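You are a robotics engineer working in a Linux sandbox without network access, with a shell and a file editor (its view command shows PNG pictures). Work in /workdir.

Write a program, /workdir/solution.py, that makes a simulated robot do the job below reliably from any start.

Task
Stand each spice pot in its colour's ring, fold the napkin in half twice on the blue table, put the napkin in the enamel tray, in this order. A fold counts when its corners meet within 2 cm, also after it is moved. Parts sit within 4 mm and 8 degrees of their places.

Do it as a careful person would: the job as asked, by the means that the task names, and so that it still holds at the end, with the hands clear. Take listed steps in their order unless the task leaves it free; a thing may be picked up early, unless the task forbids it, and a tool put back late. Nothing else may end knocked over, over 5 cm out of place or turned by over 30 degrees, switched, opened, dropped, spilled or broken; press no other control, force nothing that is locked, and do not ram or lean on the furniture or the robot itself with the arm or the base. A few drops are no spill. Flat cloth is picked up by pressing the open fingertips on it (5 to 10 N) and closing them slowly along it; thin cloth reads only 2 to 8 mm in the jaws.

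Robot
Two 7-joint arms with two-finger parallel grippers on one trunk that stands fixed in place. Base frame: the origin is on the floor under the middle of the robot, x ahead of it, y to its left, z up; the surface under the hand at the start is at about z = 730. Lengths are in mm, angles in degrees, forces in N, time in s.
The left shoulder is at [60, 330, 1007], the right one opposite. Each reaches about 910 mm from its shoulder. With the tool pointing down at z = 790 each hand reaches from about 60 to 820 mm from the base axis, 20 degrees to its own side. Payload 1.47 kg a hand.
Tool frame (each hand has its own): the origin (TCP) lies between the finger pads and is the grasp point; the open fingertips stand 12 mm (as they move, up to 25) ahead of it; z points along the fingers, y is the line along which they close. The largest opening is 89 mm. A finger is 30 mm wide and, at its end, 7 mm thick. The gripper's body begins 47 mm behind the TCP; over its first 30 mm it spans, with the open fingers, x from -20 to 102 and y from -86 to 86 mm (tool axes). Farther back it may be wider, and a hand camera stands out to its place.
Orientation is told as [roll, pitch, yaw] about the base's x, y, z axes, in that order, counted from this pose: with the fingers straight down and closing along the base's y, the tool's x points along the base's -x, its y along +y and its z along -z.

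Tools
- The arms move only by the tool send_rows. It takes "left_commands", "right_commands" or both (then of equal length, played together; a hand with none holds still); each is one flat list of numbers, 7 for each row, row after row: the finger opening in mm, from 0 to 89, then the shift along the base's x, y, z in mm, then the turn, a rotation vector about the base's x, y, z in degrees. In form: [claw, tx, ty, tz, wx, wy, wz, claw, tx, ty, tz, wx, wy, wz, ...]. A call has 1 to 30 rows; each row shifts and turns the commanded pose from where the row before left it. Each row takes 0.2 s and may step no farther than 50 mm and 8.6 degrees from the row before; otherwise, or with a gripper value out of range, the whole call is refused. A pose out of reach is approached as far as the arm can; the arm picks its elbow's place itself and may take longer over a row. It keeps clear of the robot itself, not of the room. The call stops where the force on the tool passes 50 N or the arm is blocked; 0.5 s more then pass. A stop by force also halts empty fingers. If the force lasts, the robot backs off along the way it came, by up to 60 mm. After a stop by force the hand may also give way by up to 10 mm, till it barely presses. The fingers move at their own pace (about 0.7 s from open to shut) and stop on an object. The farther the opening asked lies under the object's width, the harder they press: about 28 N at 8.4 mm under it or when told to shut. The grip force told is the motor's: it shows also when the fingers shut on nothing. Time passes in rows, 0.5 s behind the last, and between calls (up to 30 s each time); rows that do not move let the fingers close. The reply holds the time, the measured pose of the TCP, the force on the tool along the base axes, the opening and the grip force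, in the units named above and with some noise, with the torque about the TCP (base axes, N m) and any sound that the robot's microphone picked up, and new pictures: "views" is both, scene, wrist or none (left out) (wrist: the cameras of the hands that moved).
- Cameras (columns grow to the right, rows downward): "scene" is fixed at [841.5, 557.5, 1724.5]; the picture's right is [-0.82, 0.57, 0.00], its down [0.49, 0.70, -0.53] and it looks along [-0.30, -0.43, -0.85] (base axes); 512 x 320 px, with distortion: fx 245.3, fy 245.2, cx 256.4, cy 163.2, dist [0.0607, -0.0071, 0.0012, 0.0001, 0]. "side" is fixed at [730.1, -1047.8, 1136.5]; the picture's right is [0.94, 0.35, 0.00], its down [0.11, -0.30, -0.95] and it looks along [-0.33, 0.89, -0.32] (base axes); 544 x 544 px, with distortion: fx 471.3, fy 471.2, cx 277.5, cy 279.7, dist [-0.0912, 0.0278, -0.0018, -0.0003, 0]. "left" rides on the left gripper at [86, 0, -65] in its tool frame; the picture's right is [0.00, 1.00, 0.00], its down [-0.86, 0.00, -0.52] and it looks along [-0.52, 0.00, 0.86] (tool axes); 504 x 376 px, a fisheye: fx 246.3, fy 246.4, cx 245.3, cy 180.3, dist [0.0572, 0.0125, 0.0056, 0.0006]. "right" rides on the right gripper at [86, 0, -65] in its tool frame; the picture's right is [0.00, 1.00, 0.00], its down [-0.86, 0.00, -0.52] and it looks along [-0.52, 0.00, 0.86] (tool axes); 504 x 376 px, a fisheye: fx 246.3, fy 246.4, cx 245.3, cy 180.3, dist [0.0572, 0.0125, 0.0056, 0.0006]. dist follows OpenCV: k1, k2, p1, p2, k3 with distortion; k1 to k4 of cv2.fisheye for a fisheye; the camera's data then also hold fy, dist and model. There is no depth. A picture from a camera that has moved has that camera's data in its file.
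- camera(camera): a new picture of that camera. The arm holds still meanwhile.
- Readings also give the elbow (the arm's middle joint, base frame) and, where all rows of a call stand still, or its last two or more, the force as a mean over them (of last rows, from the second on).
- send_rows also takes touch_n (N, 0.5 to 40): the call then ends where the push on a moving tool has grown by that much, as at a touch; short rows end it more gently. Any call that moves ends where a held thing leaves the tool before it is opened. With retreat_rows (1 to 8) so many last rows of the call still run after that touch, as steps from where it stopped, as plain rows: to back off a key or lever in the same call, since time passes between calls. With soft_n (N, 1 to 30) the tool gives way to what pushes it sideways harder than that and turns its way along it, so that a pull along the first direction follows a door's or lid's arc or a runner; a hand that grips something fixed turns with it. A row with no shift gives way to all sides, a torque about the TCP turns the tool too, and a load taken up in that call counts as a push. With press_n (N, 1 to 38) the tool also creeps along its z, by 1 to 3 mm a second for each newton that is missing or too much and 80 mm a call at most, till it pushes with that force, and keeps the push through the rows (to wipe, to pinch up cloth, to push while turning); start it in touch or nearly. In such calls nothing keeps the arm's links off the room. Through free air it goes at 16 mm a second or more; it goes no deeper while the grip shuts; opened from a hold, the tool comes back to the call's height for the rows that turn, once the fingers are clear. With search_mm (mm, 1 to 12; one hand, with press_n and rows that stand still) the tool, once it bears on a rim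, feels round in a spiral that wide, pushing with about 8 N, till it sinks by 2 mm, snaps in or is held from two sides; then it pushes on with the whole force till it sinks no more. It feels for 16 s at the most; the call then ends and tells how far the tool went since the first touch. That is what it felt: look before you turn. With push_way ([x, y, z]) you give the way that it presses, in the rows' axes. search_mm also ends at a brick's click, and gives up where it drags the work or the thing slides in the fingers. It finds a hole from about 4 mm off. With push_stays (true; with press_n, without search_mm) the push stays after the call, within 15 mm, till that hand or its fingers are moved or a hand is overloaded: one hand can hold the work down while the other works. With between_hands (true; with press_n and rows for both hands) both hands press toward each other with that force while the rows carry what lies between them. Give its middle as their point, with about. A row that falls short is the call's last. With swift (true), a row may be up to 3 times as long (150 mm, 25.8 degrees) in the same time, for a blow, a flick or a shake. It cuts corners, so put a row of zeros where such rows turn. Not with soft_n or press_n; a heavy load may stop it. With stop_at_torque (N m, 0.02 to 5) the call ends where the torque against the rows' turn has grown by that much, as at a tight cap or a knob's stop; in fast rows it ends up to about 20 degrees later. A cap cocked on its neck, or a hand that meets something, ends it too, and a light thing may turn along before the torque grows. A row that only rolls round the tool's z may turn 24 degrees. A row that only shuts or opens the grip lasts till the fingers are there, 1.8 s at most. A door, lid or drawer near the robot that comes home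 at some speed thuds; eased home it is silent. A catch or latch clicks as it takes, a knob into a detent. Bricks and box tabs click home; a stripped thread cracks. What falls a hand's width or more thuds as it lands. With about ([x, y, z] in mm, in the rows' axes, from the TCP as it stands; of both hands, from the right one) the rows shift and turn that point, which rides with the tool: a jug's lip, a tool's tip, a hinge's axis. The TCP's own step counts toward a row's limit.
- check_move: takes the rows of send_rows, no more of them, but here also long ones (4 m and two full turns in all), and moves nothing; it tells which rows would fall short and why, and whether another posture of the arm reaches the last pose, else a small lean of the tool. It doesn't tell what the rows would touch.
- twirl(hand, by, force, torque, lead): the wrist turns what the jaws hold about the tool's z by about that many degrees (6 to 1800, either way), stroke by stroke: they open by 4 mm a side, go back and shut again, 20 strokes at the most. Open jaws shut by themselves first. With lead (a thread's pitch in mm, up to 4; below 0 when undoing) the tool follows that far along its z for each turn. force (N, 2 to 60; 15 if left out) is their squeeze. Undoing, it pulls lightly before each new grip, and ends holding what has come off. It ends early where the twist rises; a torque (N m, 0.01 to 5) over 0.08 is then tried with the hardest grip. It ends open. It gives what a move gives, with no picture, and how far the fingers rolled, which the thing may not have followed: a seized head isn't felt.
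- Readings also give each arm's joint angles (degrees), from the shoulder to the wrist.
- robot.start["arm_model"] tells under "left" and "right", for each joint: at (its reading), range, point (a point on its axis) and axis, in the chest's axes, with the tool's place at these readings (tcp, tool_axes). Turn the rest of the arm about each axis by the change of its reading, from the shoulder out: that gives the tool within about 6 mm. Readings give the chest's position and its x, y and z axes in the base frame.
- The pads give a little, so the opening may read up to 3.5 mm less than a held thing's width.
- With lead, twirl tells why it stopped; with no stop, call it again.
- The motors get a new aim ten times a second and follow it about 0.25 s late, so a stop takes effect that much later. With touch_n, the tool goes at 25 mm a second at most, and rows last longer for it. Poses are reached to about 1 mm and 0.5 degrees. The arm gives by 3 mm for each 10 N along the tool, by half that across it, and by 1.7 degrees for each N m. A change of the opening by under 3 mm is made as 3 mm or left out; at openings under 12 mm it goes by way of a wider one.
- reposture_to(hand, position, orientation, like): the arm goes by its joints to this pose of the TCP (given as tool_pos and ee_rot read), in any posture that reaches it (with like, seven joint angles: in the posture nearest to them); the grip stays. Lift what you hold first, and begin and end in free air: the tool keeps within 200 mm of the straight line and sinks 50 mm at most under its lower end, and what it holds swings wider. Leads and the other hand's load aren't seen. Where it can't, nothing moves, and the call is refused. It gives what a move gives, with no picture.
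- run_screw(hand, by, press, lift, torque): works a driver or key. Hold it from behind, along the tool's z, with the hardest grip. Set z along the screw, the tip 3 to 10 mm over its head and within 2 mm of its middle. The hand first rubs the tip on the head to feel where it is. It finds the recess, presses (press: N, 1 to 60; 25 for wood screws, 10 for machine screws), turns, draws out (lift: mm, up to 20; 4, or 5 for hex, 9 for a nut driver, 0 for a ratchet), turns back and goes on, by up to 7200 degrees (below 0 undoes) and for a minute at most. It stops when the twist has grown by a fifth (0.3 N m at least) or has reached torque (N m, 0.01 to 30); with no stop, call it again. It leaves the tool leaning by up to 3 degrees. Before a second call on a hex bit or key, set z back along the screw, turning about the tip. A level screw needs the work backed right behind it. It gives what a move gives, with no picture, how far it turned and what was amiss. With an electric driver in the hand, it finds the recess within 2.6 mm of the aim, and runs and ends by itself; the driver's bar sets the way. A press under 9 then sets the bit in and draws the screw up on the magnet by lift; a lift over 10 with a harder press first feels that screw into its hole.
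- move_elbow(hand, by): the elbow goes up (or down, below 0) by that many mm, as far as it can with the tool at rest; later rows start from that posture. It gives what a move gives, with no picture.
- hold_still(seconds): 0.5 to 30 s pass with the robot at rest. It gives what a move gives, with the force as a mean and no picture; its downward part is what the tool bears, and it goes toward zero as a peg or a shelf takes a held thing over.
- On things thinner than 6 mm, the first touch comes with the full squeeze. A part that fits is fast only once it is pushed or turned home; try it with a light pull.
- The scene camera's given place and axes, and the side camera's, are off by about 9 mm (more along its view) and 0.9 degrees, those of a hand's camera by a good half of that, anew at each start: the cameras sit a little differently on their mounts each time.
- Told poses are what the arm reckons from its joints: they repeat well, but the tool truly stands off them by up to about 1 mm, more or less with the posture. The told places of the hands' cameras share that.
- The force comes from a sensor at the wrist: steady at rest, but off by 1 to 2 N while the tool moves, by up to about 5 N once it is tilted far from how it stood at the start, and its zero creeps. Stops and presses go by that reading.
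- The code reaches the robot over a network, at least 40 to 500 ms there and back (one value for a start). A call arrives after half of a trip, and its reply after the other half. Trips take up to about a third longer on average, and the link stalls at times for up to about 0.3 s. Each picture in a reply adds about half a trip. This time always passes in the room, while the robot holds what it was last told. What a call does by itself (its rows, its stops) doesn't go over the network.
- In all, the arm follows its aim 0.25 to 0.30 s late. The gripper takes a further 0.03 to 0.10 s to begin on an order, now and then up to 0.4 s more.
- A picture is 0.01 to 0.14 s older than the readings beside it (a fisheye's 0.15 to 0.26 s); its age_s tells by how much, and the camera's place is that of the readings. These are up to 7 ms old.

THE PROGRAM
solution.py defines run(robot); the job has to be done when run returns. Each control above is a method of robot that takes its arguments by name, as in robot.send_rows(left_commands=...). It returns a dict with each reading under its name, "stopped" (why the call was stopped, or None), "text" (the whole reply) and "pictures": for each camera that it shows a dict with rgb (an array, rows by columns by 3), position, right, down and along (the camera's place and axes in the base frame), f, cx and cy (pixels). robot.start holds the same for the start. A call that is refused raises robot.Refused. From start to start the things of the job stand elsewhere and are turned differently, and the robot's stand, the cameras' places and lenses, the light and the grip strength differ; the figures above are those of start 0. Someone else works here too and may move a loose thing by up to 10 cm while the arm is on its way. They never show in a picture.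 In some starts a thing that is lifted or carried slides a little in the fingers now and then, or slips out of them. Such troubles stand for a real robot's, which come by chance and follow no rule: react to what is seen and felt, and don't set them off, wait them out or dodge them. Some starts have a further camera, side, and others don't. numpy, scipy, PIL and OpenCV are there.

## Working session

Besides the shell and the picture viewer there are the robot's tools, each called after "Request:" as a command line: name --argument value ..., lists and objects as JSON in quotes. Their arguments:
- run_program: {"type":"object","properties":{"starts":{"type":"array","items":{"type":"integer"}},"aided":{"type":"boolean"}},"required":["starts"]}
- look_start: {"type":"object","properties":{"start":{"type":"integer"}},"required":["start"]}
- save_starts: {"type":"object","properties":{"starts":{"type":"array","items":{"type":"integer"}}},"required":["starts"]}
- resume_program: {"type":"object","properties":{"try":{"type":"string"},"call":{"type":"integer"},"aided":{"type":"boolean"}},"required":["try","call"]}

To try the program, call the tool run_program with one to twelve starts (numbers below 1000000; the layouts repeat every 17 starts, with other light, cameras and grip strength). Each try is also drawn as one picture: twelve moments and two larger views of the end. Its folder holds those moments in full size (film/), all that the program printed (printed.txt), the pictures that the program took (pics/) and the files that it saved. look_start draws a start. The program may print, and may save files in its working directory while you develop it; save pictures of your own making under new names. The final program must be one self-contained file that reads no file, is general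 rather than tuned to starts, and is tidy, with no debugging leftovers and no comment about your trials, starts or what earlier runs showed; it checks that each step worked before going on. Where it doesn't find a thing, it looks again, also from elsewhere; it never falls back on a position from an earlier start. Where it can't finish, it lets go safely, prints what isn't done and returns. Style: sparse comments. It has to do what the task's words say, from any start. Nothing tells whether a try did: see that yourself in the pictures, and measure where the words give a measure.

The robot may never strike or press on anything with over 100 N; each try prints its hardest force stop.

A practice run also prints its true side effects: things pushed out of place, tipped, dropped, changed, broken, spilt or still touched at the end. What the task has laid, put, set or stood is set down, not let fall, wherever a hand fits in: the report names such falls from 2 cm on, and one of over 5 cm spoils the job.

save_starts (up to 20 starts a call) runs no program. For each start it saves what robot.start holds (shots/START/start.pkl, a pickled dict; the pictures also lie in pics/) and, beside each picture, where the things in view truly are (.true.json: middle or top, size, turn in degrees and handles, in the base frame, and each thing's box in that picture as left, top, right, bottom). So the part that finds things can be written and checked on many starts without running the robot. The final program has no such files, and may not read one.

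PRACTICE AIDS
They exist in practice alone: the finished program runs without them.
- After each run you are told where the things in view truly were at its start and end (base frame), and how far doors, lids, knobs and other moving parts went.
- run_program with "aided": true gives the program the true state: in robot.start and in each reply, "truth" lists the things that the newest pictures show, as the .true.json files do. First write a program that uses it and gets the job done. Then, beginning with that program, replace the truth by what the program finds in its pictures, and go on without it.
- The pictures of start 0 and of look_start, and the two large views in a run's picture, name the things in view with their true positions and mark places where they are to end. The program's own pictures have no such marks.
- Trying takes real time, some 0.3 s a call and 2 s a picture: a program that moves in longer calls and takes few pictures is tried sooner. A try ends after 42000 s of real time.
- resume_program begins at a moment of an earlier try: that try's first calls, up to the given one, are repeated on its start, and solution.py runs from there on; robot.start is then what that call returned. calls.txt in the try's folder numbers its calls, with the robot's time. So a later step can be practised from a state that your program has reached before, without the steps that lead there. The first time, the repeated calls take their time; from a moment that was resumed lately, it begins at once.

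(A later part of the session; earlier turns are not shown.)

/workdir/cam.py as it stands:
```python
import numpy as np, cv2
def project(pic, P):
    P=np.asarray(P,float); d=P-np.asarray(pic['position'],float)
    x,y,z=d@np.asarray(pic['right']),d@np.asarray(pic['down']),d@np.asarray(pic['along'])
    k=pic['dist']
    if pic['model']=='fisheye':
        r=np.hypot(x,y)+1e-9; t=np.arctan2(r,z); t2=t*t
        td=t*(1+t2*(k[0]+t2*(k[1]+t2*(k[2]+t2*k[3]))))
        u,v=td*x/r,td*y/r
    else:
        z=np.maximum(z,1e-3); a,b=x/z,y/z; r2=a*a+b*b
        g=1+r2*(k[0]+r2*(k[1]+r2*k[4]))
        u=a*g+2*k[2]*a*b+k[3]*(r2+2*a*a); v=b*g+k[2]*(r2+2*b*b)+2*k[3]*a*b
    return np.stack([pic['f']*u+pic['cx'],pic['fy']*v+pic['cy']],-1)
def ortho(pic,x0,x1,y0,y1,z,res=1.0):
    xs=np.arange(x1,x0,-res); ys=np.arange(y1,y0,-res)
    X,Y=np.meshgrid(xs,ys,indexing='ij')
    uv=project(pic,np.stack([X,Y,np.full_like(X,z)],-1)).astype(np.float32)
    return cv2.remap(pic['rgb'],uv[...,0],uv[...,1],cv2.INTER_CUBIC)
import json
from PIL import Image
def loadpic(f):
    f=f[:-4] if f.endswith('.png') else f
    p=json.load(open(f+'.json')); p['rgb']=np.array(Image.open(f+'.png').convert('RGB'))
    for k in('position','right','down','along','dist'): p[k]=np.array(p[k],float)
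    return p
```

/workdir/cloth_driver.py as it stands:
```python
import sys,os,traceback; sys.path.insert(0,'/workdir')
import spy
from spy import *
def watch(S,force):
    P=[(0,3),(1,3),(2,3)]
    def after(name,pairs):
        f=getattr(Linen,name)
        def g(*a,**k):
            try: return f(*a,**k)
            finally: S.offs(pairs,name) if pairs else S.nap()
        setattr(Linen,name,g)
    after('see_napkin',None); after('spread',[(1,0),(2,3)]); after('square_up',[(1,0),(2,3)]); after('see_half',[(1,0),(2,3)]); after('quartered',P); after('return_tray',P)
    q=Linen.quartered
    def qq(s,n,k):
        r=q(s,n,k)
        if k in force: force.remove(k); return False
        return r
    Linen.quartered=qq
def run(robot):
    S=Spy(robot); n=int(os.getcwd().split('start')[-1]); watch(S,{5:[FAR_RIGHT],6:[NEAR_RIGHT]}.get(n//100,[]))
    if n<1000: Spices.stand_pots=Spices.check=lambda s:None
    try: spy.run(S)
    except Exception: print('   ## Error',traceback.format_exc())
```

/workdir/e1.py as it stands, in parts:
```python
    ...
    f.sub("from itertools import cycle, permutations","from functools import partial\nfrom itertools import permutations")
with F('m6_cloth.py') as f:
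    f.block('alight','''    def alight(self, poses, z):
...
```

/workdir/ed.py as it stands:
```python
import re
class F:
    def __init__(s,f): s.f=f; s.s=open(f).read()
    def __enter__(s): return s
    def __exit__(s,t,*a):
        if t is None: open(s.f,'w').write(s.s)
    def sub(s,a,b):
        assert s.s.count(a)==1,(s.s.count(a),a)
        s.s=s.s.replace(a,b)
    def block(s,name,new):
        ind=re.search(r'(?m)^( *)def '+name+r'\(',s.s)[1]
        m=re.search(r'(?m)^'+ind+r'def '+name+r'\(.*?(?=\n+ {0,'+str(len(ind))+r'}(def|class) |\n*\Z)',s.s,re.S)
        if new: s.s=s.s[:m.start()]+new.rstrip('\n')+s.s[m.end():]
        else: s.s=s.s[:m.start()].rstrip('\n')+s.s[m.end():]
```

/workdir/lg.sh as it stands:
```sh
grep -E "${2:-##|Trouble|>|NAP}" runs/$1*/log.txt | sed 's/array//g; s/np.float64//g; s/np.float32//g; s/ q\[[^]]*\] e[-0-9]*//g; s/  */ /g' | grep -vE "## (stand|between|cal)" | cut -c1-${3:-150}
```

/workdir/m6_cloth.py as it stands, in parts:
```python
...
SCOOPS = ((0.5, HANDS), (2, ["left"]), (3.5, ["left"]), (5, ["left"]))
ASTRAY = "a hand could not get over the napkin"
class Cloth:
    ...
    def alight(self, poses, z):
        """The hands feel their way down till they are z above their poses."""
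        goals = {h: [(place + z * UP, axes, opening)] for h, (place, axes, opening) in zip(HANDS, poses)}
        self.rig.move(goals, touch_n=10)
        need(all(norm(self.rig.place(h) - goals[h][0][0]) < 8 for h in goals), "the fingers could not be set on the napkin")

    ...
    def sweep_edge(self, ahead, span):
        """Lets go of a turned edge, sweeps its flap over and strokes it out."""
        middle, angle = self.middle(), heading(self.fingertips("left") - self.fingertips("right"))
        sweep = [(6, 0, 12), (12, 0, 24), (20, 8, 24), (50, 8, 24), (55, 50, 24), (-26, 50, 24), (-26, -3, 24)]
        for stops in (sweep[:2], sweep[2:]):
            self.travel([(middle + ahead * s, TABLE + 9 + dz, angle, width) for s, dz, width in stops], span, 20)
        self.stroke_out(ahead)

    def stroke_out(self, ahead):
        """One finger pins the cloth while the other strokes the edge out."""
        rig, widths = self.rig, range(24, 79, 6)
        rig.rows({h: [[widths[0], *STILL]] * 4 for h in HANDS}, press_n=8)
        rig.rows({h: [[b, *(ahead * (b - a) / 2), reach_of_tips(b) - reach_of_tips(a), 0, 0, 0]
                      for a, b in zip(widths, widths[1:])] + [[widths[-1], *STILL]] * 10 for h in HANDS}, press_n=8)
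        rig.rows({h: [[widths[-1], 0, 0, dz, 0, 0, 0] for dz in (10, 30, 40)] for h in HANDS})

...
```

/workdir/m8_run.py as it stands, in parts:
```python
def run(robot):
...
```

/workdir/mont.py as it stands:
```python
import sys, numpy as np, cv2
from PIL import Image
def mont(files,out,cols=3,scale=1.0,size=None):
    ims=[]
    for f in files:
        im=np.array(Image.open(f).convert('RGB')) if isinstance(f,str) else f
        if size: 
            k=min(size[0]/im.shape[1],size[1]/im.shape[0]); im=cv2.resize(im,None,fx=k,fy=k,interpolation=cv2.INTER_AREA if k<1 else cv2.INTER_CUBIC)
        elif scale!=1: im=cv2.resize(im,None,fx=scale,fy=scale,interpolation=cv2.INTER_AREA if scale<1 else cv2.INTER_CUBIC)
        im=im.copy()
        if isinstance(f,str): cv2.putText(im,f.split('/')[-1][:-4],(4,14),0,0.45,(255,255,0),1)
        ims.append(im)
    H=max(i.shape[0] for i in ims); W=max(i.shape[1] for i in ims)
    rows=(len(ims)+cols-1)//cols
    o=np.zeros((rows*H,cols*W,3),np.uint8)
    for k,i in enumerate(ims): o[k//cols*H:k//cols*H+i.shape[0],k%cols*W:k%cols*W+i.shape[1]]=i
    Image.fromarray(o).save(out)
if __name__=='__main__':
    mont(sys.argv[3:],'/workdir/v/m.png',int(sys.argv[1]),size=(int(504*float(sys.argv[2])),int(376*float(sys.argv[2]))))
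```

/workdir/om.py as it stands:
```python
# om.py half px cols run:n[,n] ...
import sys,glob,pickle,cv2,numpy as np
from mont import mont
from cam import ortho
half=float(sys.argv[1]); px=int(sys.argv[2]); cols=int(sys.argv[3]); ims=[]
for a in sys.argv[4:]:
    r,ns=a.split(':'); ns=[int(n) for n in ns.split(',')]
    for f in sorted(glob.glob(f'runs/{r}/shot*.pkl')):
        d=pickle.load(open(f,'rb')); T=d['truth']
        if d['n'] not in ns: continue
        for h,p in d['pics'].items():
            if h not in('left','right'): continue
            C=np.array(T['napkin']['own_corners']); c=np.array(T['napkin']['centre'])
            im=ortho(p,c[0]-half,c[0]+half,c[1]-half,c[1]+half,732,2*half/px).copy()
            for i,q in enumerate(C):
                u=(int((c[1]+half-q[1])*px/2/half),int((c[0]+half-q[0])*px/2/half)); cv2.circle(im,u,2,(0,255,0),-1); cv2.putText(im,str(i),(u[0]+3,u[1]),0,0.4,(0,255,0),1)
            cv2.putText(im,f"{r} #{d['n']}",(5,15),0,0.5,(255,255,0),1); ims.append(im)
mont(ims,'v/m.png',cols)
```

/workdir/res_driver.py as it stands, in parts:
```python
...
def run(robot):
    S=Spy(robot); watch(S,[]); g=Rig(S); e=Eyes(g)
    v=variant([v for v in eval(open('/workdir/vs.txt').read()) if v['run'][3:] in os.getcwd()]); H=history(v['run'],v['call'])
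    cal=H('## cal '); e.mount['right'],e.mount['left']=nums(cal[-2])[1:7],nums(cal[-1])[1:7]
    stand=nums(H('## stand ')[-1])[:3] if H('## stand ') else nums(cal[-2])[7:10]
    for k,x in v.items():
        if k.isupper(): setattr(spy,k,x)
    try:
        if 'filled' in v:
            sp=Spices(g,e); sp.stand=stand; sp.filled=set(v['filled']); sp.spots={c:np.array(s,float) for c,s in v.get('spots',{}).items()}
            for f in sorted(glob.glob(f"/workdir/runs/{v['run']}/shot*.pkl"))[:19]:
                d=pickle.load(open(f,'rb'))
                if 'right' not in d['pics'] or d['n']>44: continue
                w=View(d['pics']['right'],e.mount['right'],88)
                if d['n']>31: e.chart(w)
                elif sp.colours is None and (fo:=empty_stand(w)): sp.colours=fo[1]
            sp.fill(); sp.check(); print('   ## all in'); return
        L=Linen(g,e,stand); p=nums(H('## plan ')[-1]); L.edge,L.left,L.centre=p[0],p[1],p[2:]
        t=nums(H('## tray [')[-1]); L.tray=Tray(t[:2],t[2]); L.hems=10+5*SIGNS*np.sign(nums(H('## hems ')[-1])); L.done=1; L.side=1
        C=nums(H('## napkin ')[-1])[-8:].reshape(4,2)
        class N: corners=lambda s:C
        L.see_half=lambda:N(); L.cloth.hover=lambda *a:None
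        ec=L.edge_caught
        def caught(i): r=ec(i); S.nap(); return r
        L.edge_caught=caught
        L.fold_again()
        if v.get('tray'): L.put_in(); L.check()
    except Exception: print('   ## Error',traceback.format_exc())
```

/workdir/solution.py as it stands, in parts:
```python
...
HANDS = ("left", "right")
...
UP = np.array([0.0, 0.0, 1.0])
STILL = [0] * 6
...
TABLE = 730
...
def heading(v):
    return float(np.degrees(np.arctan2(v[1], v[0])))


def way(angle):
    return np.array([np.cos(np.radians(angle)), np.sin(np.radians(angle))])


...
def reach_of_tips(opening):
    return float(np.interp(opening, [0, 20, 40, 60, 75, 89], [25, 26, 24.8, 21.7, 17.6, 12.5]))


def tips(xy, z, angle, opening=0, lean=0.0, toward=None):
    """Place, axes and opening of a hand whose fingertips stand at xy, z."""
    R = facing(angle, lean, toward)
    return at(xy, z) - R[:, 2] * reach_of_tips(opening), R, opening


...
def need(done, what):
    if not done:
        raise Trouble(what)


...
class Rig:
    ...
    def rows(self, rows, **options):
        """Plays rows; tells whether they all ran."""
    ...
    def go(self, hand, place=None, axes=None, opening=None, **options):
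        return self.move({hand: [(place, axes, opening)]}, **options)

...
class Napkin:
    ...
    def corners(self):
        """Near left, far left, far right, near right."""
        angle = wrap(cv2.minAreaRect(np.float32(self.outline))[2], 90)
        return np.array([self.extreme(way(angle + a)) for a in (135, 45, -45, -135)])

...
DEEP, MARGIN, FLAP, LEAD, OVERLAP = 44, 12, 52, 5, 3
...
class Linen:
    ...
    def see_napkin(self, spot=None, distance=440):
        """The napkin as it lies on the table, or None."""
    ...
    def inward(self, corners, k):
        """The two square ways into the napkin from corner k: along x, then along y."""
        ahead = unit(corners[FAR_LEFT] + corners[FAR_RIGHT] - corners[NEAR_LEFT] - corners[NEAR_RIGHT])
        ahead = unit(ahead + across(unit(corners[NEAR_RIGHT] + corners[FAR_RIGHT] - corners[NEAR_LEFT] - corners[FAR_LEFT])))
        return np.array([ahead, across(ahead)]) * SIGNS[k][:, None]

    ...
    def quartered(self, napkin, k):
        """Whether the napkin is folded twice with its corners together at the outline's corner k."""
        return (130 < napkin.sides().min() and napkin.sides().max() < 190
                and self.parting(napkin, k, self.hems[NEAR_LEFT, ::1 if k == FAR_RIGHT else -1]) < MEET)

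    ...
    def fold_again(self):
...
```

View /workdir/v/m.png

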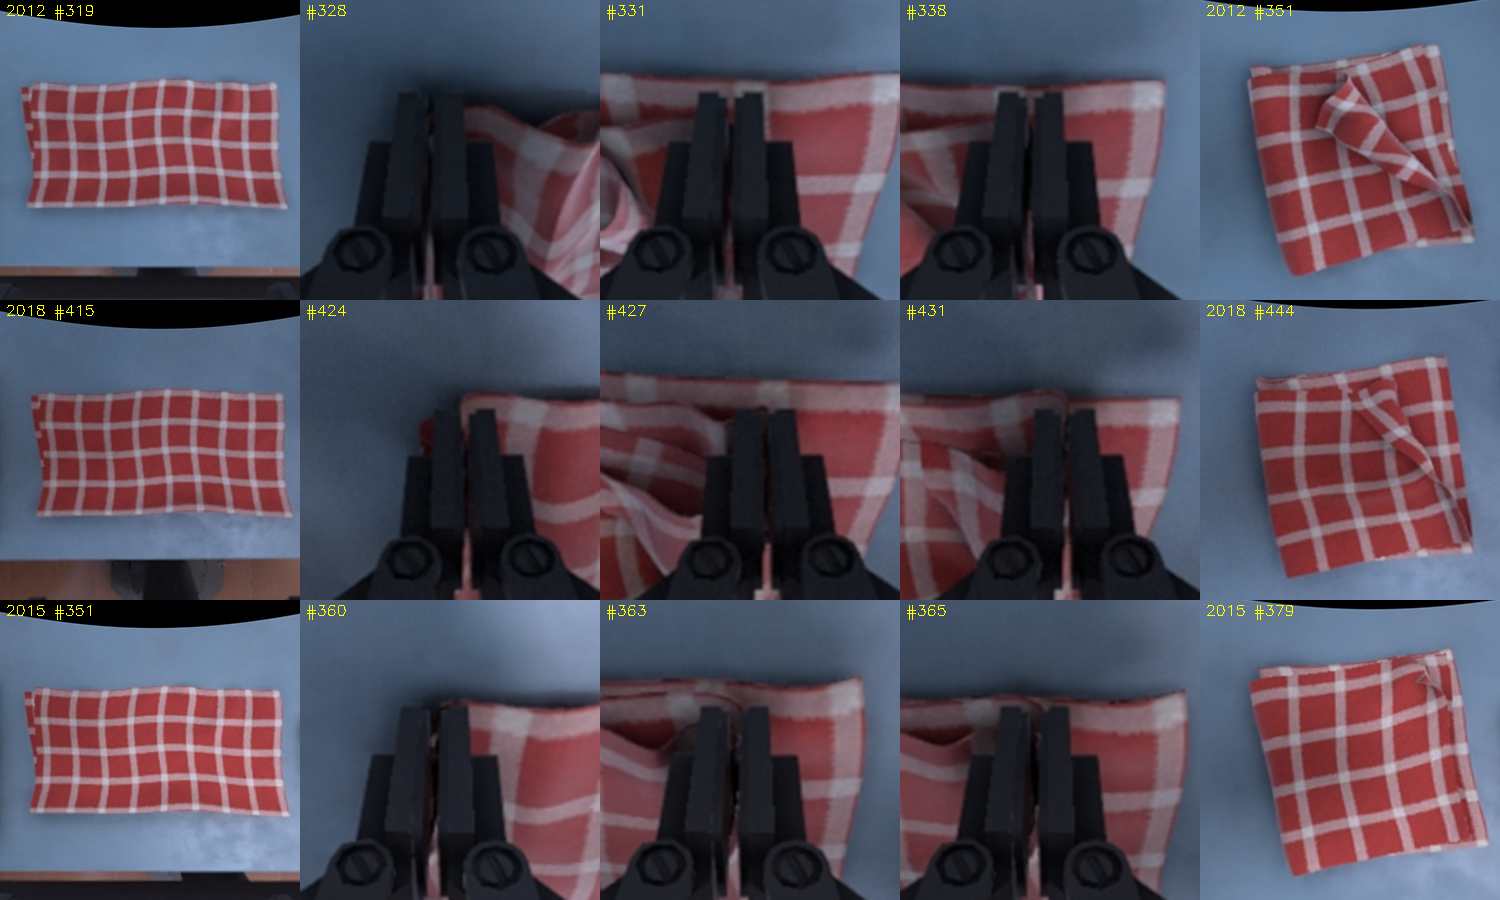

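```bash
cd /workdir && python3 - <<'E'
from ed import F
with F('m6_cloth.py') as f:
    f.sub("        self.stroke_out(ahead)\n","        self.stroke_out(HANDS, ahead, range(24, 79, 6))\n")
    f.block('stroke_out','''    def stroke_out(self, hands, ahead, widths, force=8):
        """One finger pins the cloth while the other strokes the edge out."""
        rig = self.rig
        rig.rows({h: [[widths[0], *STILL]] * 4 for h in hands}, press_n=force)
        rig.rows({h: [[b, *(ahead * (b - a) / 2), reach_of_tips(b) - reach_of_tips(a), 0, 0, 0]
                      for a, b in zip(widths, widths[1:])] + [[widths[-1], *STILL]] * 10 for h in hands}, press_n=force)
        rig.rows({h: [[widths[-1], 0, 0, dz, 0, 0, 0] for dz in (10, 30, 40)] for h in hands})

    def comb(self, corner, course, depths, force=4):
        """The left hand strokes a turned-back corner of the top layer out along `course`, beginning at each of these depths."""
        rig, ahead = self.rig, way(course)
        for depth in depths:
            pose = tips(corner - depth * ahead, TABLE, course + 90, 14)
            need(rig.go("left", pose[0] + 50 * UP, *pose[1:]), ASTRAY)
            self.alight([pose], 7)
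            self.stroke_out(["left"], ahead, range(14, 81, 6), force)
''')
with F('res_driver.py') as f:
    f.sub('''        L.fold_again()
''','''        if v.get('blind'): L.edge_caught=lambda i:caught(i) or True
        try: L.fold_again()
        except Trouble as t: print('Trouble',t)
        for depths in v.get('comb',[]):
            nap=L.see_napkin(np.array(S.T['napkin']['centre'][:2]),260); L.quartered(nap,2); C=nap.corners(); iw=L.inward(C,2)
            L.cloth.comb(C[2]+8*iw[0],heading(-iw[1])+20,depths,v.get('force',4))
        if v.get('comb'): L.quartered(L.see_napkin(np.array(S.T['napkin']['centre'][:2]),260),2)
''')
E
cat > vs.txt <<'E'
[dict(run='140_start1031',call=288,SCOOPS=((-0.6,HANDS),),blind=1,comb=[[138],[98],[58]])]
E
echo 0 > q.txt; cp res_driver.py solution.py; tail -2 runs/143_start1031/calls.txt
```

```text
307 566.9 s reposture_to
308 567.1 s camera
```

Request:
resume_program --try "140_start1031" --call 288 --aided true

```text
start 1031: the program ran to its end; ended at 632 s after 54 calls; force stops 0; side effects: none; picture: runs/147_start1031/film.png
truly, at the start (base frame, mm): spice stand middle [595.0, -375.0, 743.0], turned -90.0 degrees; salt pot middle [752.0, -620.0, 758.0], turned -123.0 degrees; pepper pot middle [365.0, -244.0, 758.0], turned -104.0 degrees; chilli pot middle [606.0, -520.0, 758.0], turned 17.0 degrees; turmeric pot middle [734.0, -553.0, 758.0], turned 53.0 degrees; coriander pot middle [649.0, -611.0, 758.0], turned 162.0 degrees; cumin pot middle [360.0, -448.0, 758.0], turned 61.0 degrees; ginger pot middle [509.0, -485.0, 758.0], turned 86.0 degrees; cloves pot middle [585.0, -646.0, 758.0], turned 98.0 degrees; napkin middle [527.0, 268.0, 749.0], its own corners [[471.0, 377.0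, 735.0], [397.0, 182.0, 735.0], [561.0, 140.0, 735.0], [643.0, 345.0, 735.0]], 39% lying open; blue table top [690.0, -55.0, 730.0], turned -90.0 degrees; linen tray top [529.0, 266.0, 734.0], turned -104.0 degrees; enamel tray middle [529.0, 266.0, 742.0], turned -104.0 degrees; folded teal t-shirt middle [828.0, -362.0, 761.0], turned -89.0 degrees
truly, at the end (base frame, mm): spice stand middle [595.0, -375.0, 743.0], turned -90.0 degrees; salt pot middle [595.0, -429.0, 770.0], turned -100.0 degrees; pepper pot middle [637.0, -409.0, 770.0], turned -68.0 degrees; chilli pot middle [648.0, -363.0, 770.0], turned -41.0 degrees; turmeric pot middle [618.0, -326.0, 770.0], turned 46.0 degrees; coriander pot middle [573.0, -326.0, 770.0], turned -146.0 degrees; cumin pot middle [543.0, -363.0, 770.0], turned 160.0 degrees; ginger pot middle [553.0, -409.0, 770.0], turned 54.0 degrees; cloves pot middle [596.0, -376.0, 770.0], turned 125.0 degrees; napkin middle [414.0, -63.0, 733.0], its own corners [[510.0, -137.0, 732.0], [500.0, -139.0, 733.0], [498.0, -137.0, 732.0], [496.0, -131.0, 731.0]], 27% lying open; blue table top [690.0, -55.0, 730.0], turned -90.0 degrees; linen tray top [400.0, 385.0, 734.0], turned -180.0 degrees
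```

```bash
cd /workdir; ./lg.sh 147 "offs|parting|Error|Trouble|^[2-9][0-9] send (press|touch)" 130; cat > qa.sh <<'E'
# qa.sh cols px run... : all quartered views
c=$1; px=$2; shift; shift; args=""; for r in "$@"; do for d in runs/${r}*; do n=$(grep "offs quartered" $d/log.txt | sed 's/.*#\([0-9]*\) \[\[.*/\1/' | uniq | paste -sd,); [ -n "$n" ] && args="$args ${d##*/}:$n"; done; done; python3 om.py 125 $px $c $args
E
chmod +x qa.sh; ./qa.sh 5 280 147
```

```text
 ## parting [2.5 2.2] 0
 ## offs quartered #22 [[12, -2, 1], [4, -7, 2], [3, -6, 1]] max 12
 ## parting [2.7 1.5] 0
 ## offs quartered #24 [[12, -2, 1], [4, -7, 2], [3, -6, 1]] max 12
26 send touch_n=10 9s t581 |l [422 10 764] y-148 F[ 0 1 -1] gap14.4 g0 T[-80 -10 0]
27 send press_n=4 10s t583 |l [422 9 757] y-148 F[-1 2 4] gap14.4 g0 T[-20 10 0]
28 send press_n=4 42s t588 |l [440 -18 748] y-148 F[-1 2 4] gap80.7 g2 T[-30 40 0]
 ## parting [2.4 1.9] 0
 ## offs quartered #34 [[13, -5, 1], [4, -8, 2], [3, -6, 1]] max 14
36 send touch_n=10 7s t600 |l [452 -35 761] y-152 F[ 0 0 -1] gap13.7 g0 T[-60 -30 0]
37 send press_n=4 5s t602 |l [452 -35 758] y-152 F[-1 1 4] gap13.7 g0 T[-80 -30 0]
38 send press_n=4 35s t607 |l [467 -63 748] y-152 F[0 2 4] gap80.7 g2 T[-10 -10 0]
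 ## parting [2.2 1.1] 0
 ## offs quartered #44 [[12, -7, 2], [4, -7, 2], [2, -6, 1]] max 14
46 send touch_n=10 5s t618 |l [477 -84 763] y-153 F[ 0 0 -1] gap13.7 g0 T[-70 -60 0]
47 send press_n=4 7s t620 |l [477 -84 758] y-153 F[-1 1 3] gap13.7 g0 T[-40 -10 10]
48 send press_n=4 38s t625 |l [ 491 -113 747] y-154 F[0 2 4] gap80.7 g3 T[ 80 10 -40]
 ## parting [2. 1.2] 0
 ## offs quartered #54 [[14, -6, 1], [4, -8, 2], [2, -6, 1]] max 15
```

View /workdir/v/m.png

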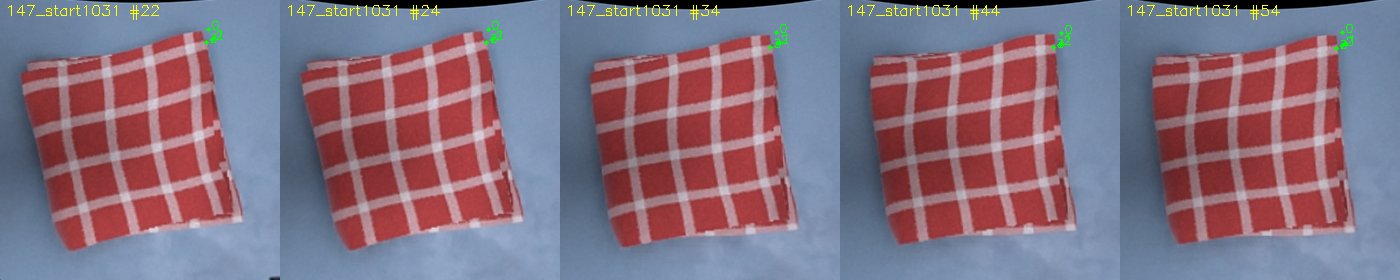

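```bash
cd /workdir && python3 - <<'E'
from ed import F
with F('res_driver.py') as f:
    f.sub('''        if v.get('blind')''','''        sc=L.cloth.scoop
        L.cloth.scoop=lambda ends,i,c:sc(ends+np.outer([v.get('inside',0),v.get('inside',0)*0.4],i),i,c)
        if v.get('blind'): L.see_lag=lambda i:np.array([0,-3])
        if v.get('blind')''')
    f.sub('''        try: L.fold_again()
        except Trouble as t: print('Trouble',t)
''','''        try: L.fold_again(); v['comb']=[]
        except Trouble as t: print('Trouble',t)
''')
E
cat > vs.txt <<'E'
[dict(run='140_start1031',call=288,SCOOPS=((1.0,HANDS),),FLAP=60,inside=16,blind=1,comb=[[138],[98],[58]])]
E
echo 0 > q.txt; cp res_driver.py solution.py
```

```text
(no output)
```

Request:
resume_program --try "140_start1031" --call 288 --aided true

```text
start 1031: the program ran to its end; ended at 567 s after 19 calls; force stops 0; side effects: none; picture: runs/148_start1031/film.png
truly, at the start (base frame, mm): spice stand middle [595.0, -375.0, 743.0], turned -90.0 degrees; salt pot middle [752.0, -620.0, 758.0], turned -123.0 degrees; pepper pot middle [365.0, -244.0, 758.0], turned -104.0 degrees; chilli pot middle [606.0, -520.0, 758.0], turned 17.0 degrees; turmeric pot middle [734.0, -553.0, 758.0], turned 53.0 degrees; coriander pot middle [649.0, -611.0, 758.0], turned 162.0 degrees; cumin pot middle [360.0, -448.0, 758.0], turned 61.0 degrees; ginger pot middle [509.0, -485.0, 758.0], turned 86.0 degrees; cloves pot middle [585.0, -646.0, 758.0], turned 98.0 degrees; napkin middle [527.0, 268.0, 749.0], its own corners [[471.0, 377.0, 735.0], [397.0, 182.0, 735.0], [561.0, 140.0, 735.0], [643.0, 345.0, 735.0]], 39% lying open; blue table top [690.0, -55.0, 730.0], turned -90.0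 degrees; linen tray top [529.0, 266.0, 734.0], turned -104.0 degrees; enamel tray middle [529.0, 266.0, 742.0], turned -104.0 degrees; folded teal t-shirt middle [828.0, -362.0, 761.0], turned -89.0 degrees
truly, at the end (base frame, mm): spice stand middle [595.0, -375.0, 743.0], turned -90.0 degrees; salt pot middle [595.0, -429.0, 770.0], turned -100.0 degrees; pepper pot middle [637.0, -409.0, 770.0], turned -68.0 degrees; chilli pot middle [648.0, -363.0, 770.0], turned -41.0 degrees; turmeric pot middle [618.0, -326.0, 770.0], turned 46.0 degrees; coriander pot middle [573.0, -326.0, 770.0], turned -146.0 degrees; cumin pot middle [543.0, -363.0, 770.0], turned 160.0 degrees; ginger pot middle [553.0, -409.0, 770.0], turned 54.0 degrees; cloves pot middle [596.0, -376.0, 770.0], turned 125.0 degrees; napkin middle [399.0, -59.0, 734.0], its own corners [[492.0, -123.0, 732.0], [489.0, -124.0, 732.0], [484.0, -132.0, 731.0], [481.0, -128.0, 731.0]], 26% lying open; blue table top [690.0, -55.0, 730.0], turned -90.0 degrees; linen tray top [400.0, 385.0, 734.0], turned -180.0 degrees
```

```bash
cd /workdir; ./lg.sh 148 "offs|parting|Error|Trouble|beside|NAP #5 " 130; ./qa.sh 5 280 148
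```

```text
 ## beside 0.0352
 ## parting [2.2 8.3] 0
 ## offs quartered #19 [[11, 5, 1], [8, 4, 1], [3, -4, 0]] max 12
```

View /workdir/v/m.png

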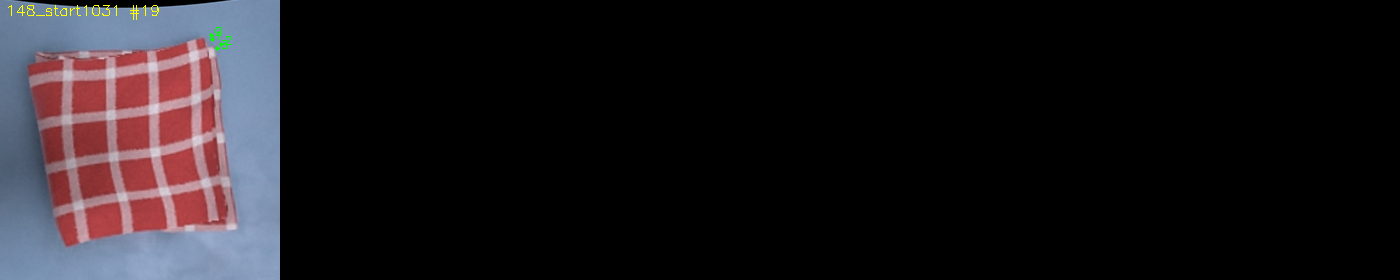

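```bash
cd /workdir && ls && wc -l m[0-9]_*.py && cat res_driver.py && cat vs.txt q.txt
```

```text
__pycache__
bak140
build.py
c2.sh
cam.py
cl.sh
cloth_driver.py
crop.py
dev.py
dress_driver.py
drift.py
ds.py
dump.py
dump2.py
dv.py
dv_old.py
e1.py
e2.py
e3.py
ed.py
exp1.py
fin.py
full_aided.py
jaw.py
jog.bak
kin.py
last.sh
lat.py
lg.sh
lw.py
m1_motion.py
m1_old.bak
m2_sight.py
m3_pots.py
m4_spices.py
m5_linen.py
m5_v4.bak
m6_cloth.py
m6_old.bak
m6_v2.bak
m6_v3.bak
m6_v4.bak
m7_job.py
m7_v2.bak
m7_v3.bak
m7_v4.bak
m7_v5.bak
m8_run.py
map.py
mkds.py
mont.py
nudge_driver.py
o.sh
om.py
oo.sh
orth.py
pics
pk.py
pl.sh
pots_driver.py
q.txt
q1.sh
qa.sh
res_driver.py
retry_driver.py
runs
scoop_driver.py
sh.py
shots
show.sh
sol_115.py
sol_146.py
solution.py
sp.py
spy.py
start0
t1.py
t10.py
t11.py
t12.py
t13.py
t14.py
t15.py
t16.py
t17.py
t18.py
t19.py
t2.py
t20.py
t21.py
t22.py
t23.py
t24.py
t25.py
t26.py
t27.py
t28.py
t29.py
t3.py
t30.py
t31.py
t32.py
t33.py
t34.py
t4.py
t40.py
t41.py
t42.py
t43.py
t44.py
t5.py
t6.py
t7.py
t8.py
t9.py
truth.py
un.py
unfold_driver.py
up.py
v
v.sh
vs.txt
vv.py
vw.py
w.sh
wr.py
wx.py
xp.py
zoom.py
  230 m1_motion.py
  147 m2_sight.py
  180 m3_pots.py
  362 m4_spices.py
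  167 m5_linen.py
  224 m6_cloth.py
  332 m7_job.py
   25 m8_run.py
 1667 total
import sys,os,re,pickle,traceback; sys.path.insert(0,'/workdir')
import spy
from spy import *
from cloth_driver import watch
def nums(s): return np.array(re.findall(r'-?\d+\.?\d*(?:e-?\d+)?',s),float)
def history(run,call):
    out=[]
    for l in open(f'/workdir/runs/{run}/log.txt'):
        m=re.match(r'(\d+) ',l)
        if m and int(m[1])>call: break
        out.append(l.replace('np.float64','').replace('np.float32',''))
    return lambda tag:[l.split(tag)[1] for l in out if tag in l]
def run(robot):
    S=Spy(robot); watch(S,[]); g=Rig(S); e=Eyes(g)
    v=variant([v for v in eval(open('/workdir/vs.txt').read()) if v['run'][3:] in os.getcwd()]); H=history(v['run'],v['call'])
    cal=H('## cal '); e.mount['right'],e.mount['left']=nums(cal[-2])[1:7],nums(cal[-1])[1:7]
    stand=nums(H('## stand ')[-1])[:3] if H('## stand ') else nums(cal[-2])[7:10]
    for k,x in v.items():
        if k.isupper(): setattr(spy,k,x)
    try:
        if 'filled' in v:
            sp=Spices(g,e); sp.stand=stand; sp.filled=set(v['filled']); sp.spots={c:np.array(s,float) for c,s in v.get('spots',{}).items()}
            for f in sorted(glob.glob(f"/workdir/runs/{v['run']}/shot*.pkl"))[:19]:
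                d=pickle.load(open(f,'rb'))
                if 'right' not in d['pics'] or d['n']>44: continue
                w=View(d['pics']['right'],e.mount['right'],88)
                if d['n']>31: e.chart(w)
                elif sp.colours is None and (fo:=empty_stand(w)): sp.colours=fo[1]
            sp.fill(); sp.check(); print('   ## all in'); return
        L=Linen(g,e,stand); p=nums(H('## plan ')[-1]); L.edge,L.left,L.centre=p[0],p[1],p[2:]
        t=nums(H('## tray [')[-1]); L.tray=Tray(t[:2],t[2]); L.hems=10+5*SIGNS*np.sign(nums(H('## hems ')[-1])); L.done=1; L.side=1
        C=nums(H('## napkin ')[-1])[-8:].reshape(4,2)
        class N: corners=lambda s:C
        L.see_half=lambda:N(); L.cloth.hover=lambda *a:None
        ec=L.edge_caught
        def caught(i): r=ec(i); S.nap(); return r
        L.edge_caught=caught
        sc=L.cloth.scoop
        L.cloth.scoop=lambda ends,i,c:sc(ends+np.outer([v.get('inside',0),v.get('inside',0)*0.4],i),i,c)
        if v.get('blind'): L.see_lag=lambda i:np.array([0,-3])
        if v.get('blind'): L.edge_caught=lambda i:caught(i) or True
        try: L.fold_again(); v['comb']=[]
        except Trouble as t: print('Trouble',t)
        for depths in v.get('comb',[]):
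            nap=L.see_napkin(np.array(S.T['napkin']['centre'][:2]),260); L.quartered(nap,2); C=nap.corners(); iw=L.inward(C,2)
            L.cloth.comb(C[2]+8*iw[0],heading(-iw[1])+20,depths,v.get('force',4))
        if v.get('comb'): L.quartered(L.see_napkin(np.array(S.T['napkin']['centre'][:2]),260),2)
        if v.get('tray'): L.put_in(); L.check()
    except Exception: print('   ## Error',traceback.format_exc())
[dict(run='140_start1031',call=288,SCOOPS=((1.0,HANDS),),FLAP=60,inside=16,blind=1,comb=[[138],[98],[58]])]
1
```

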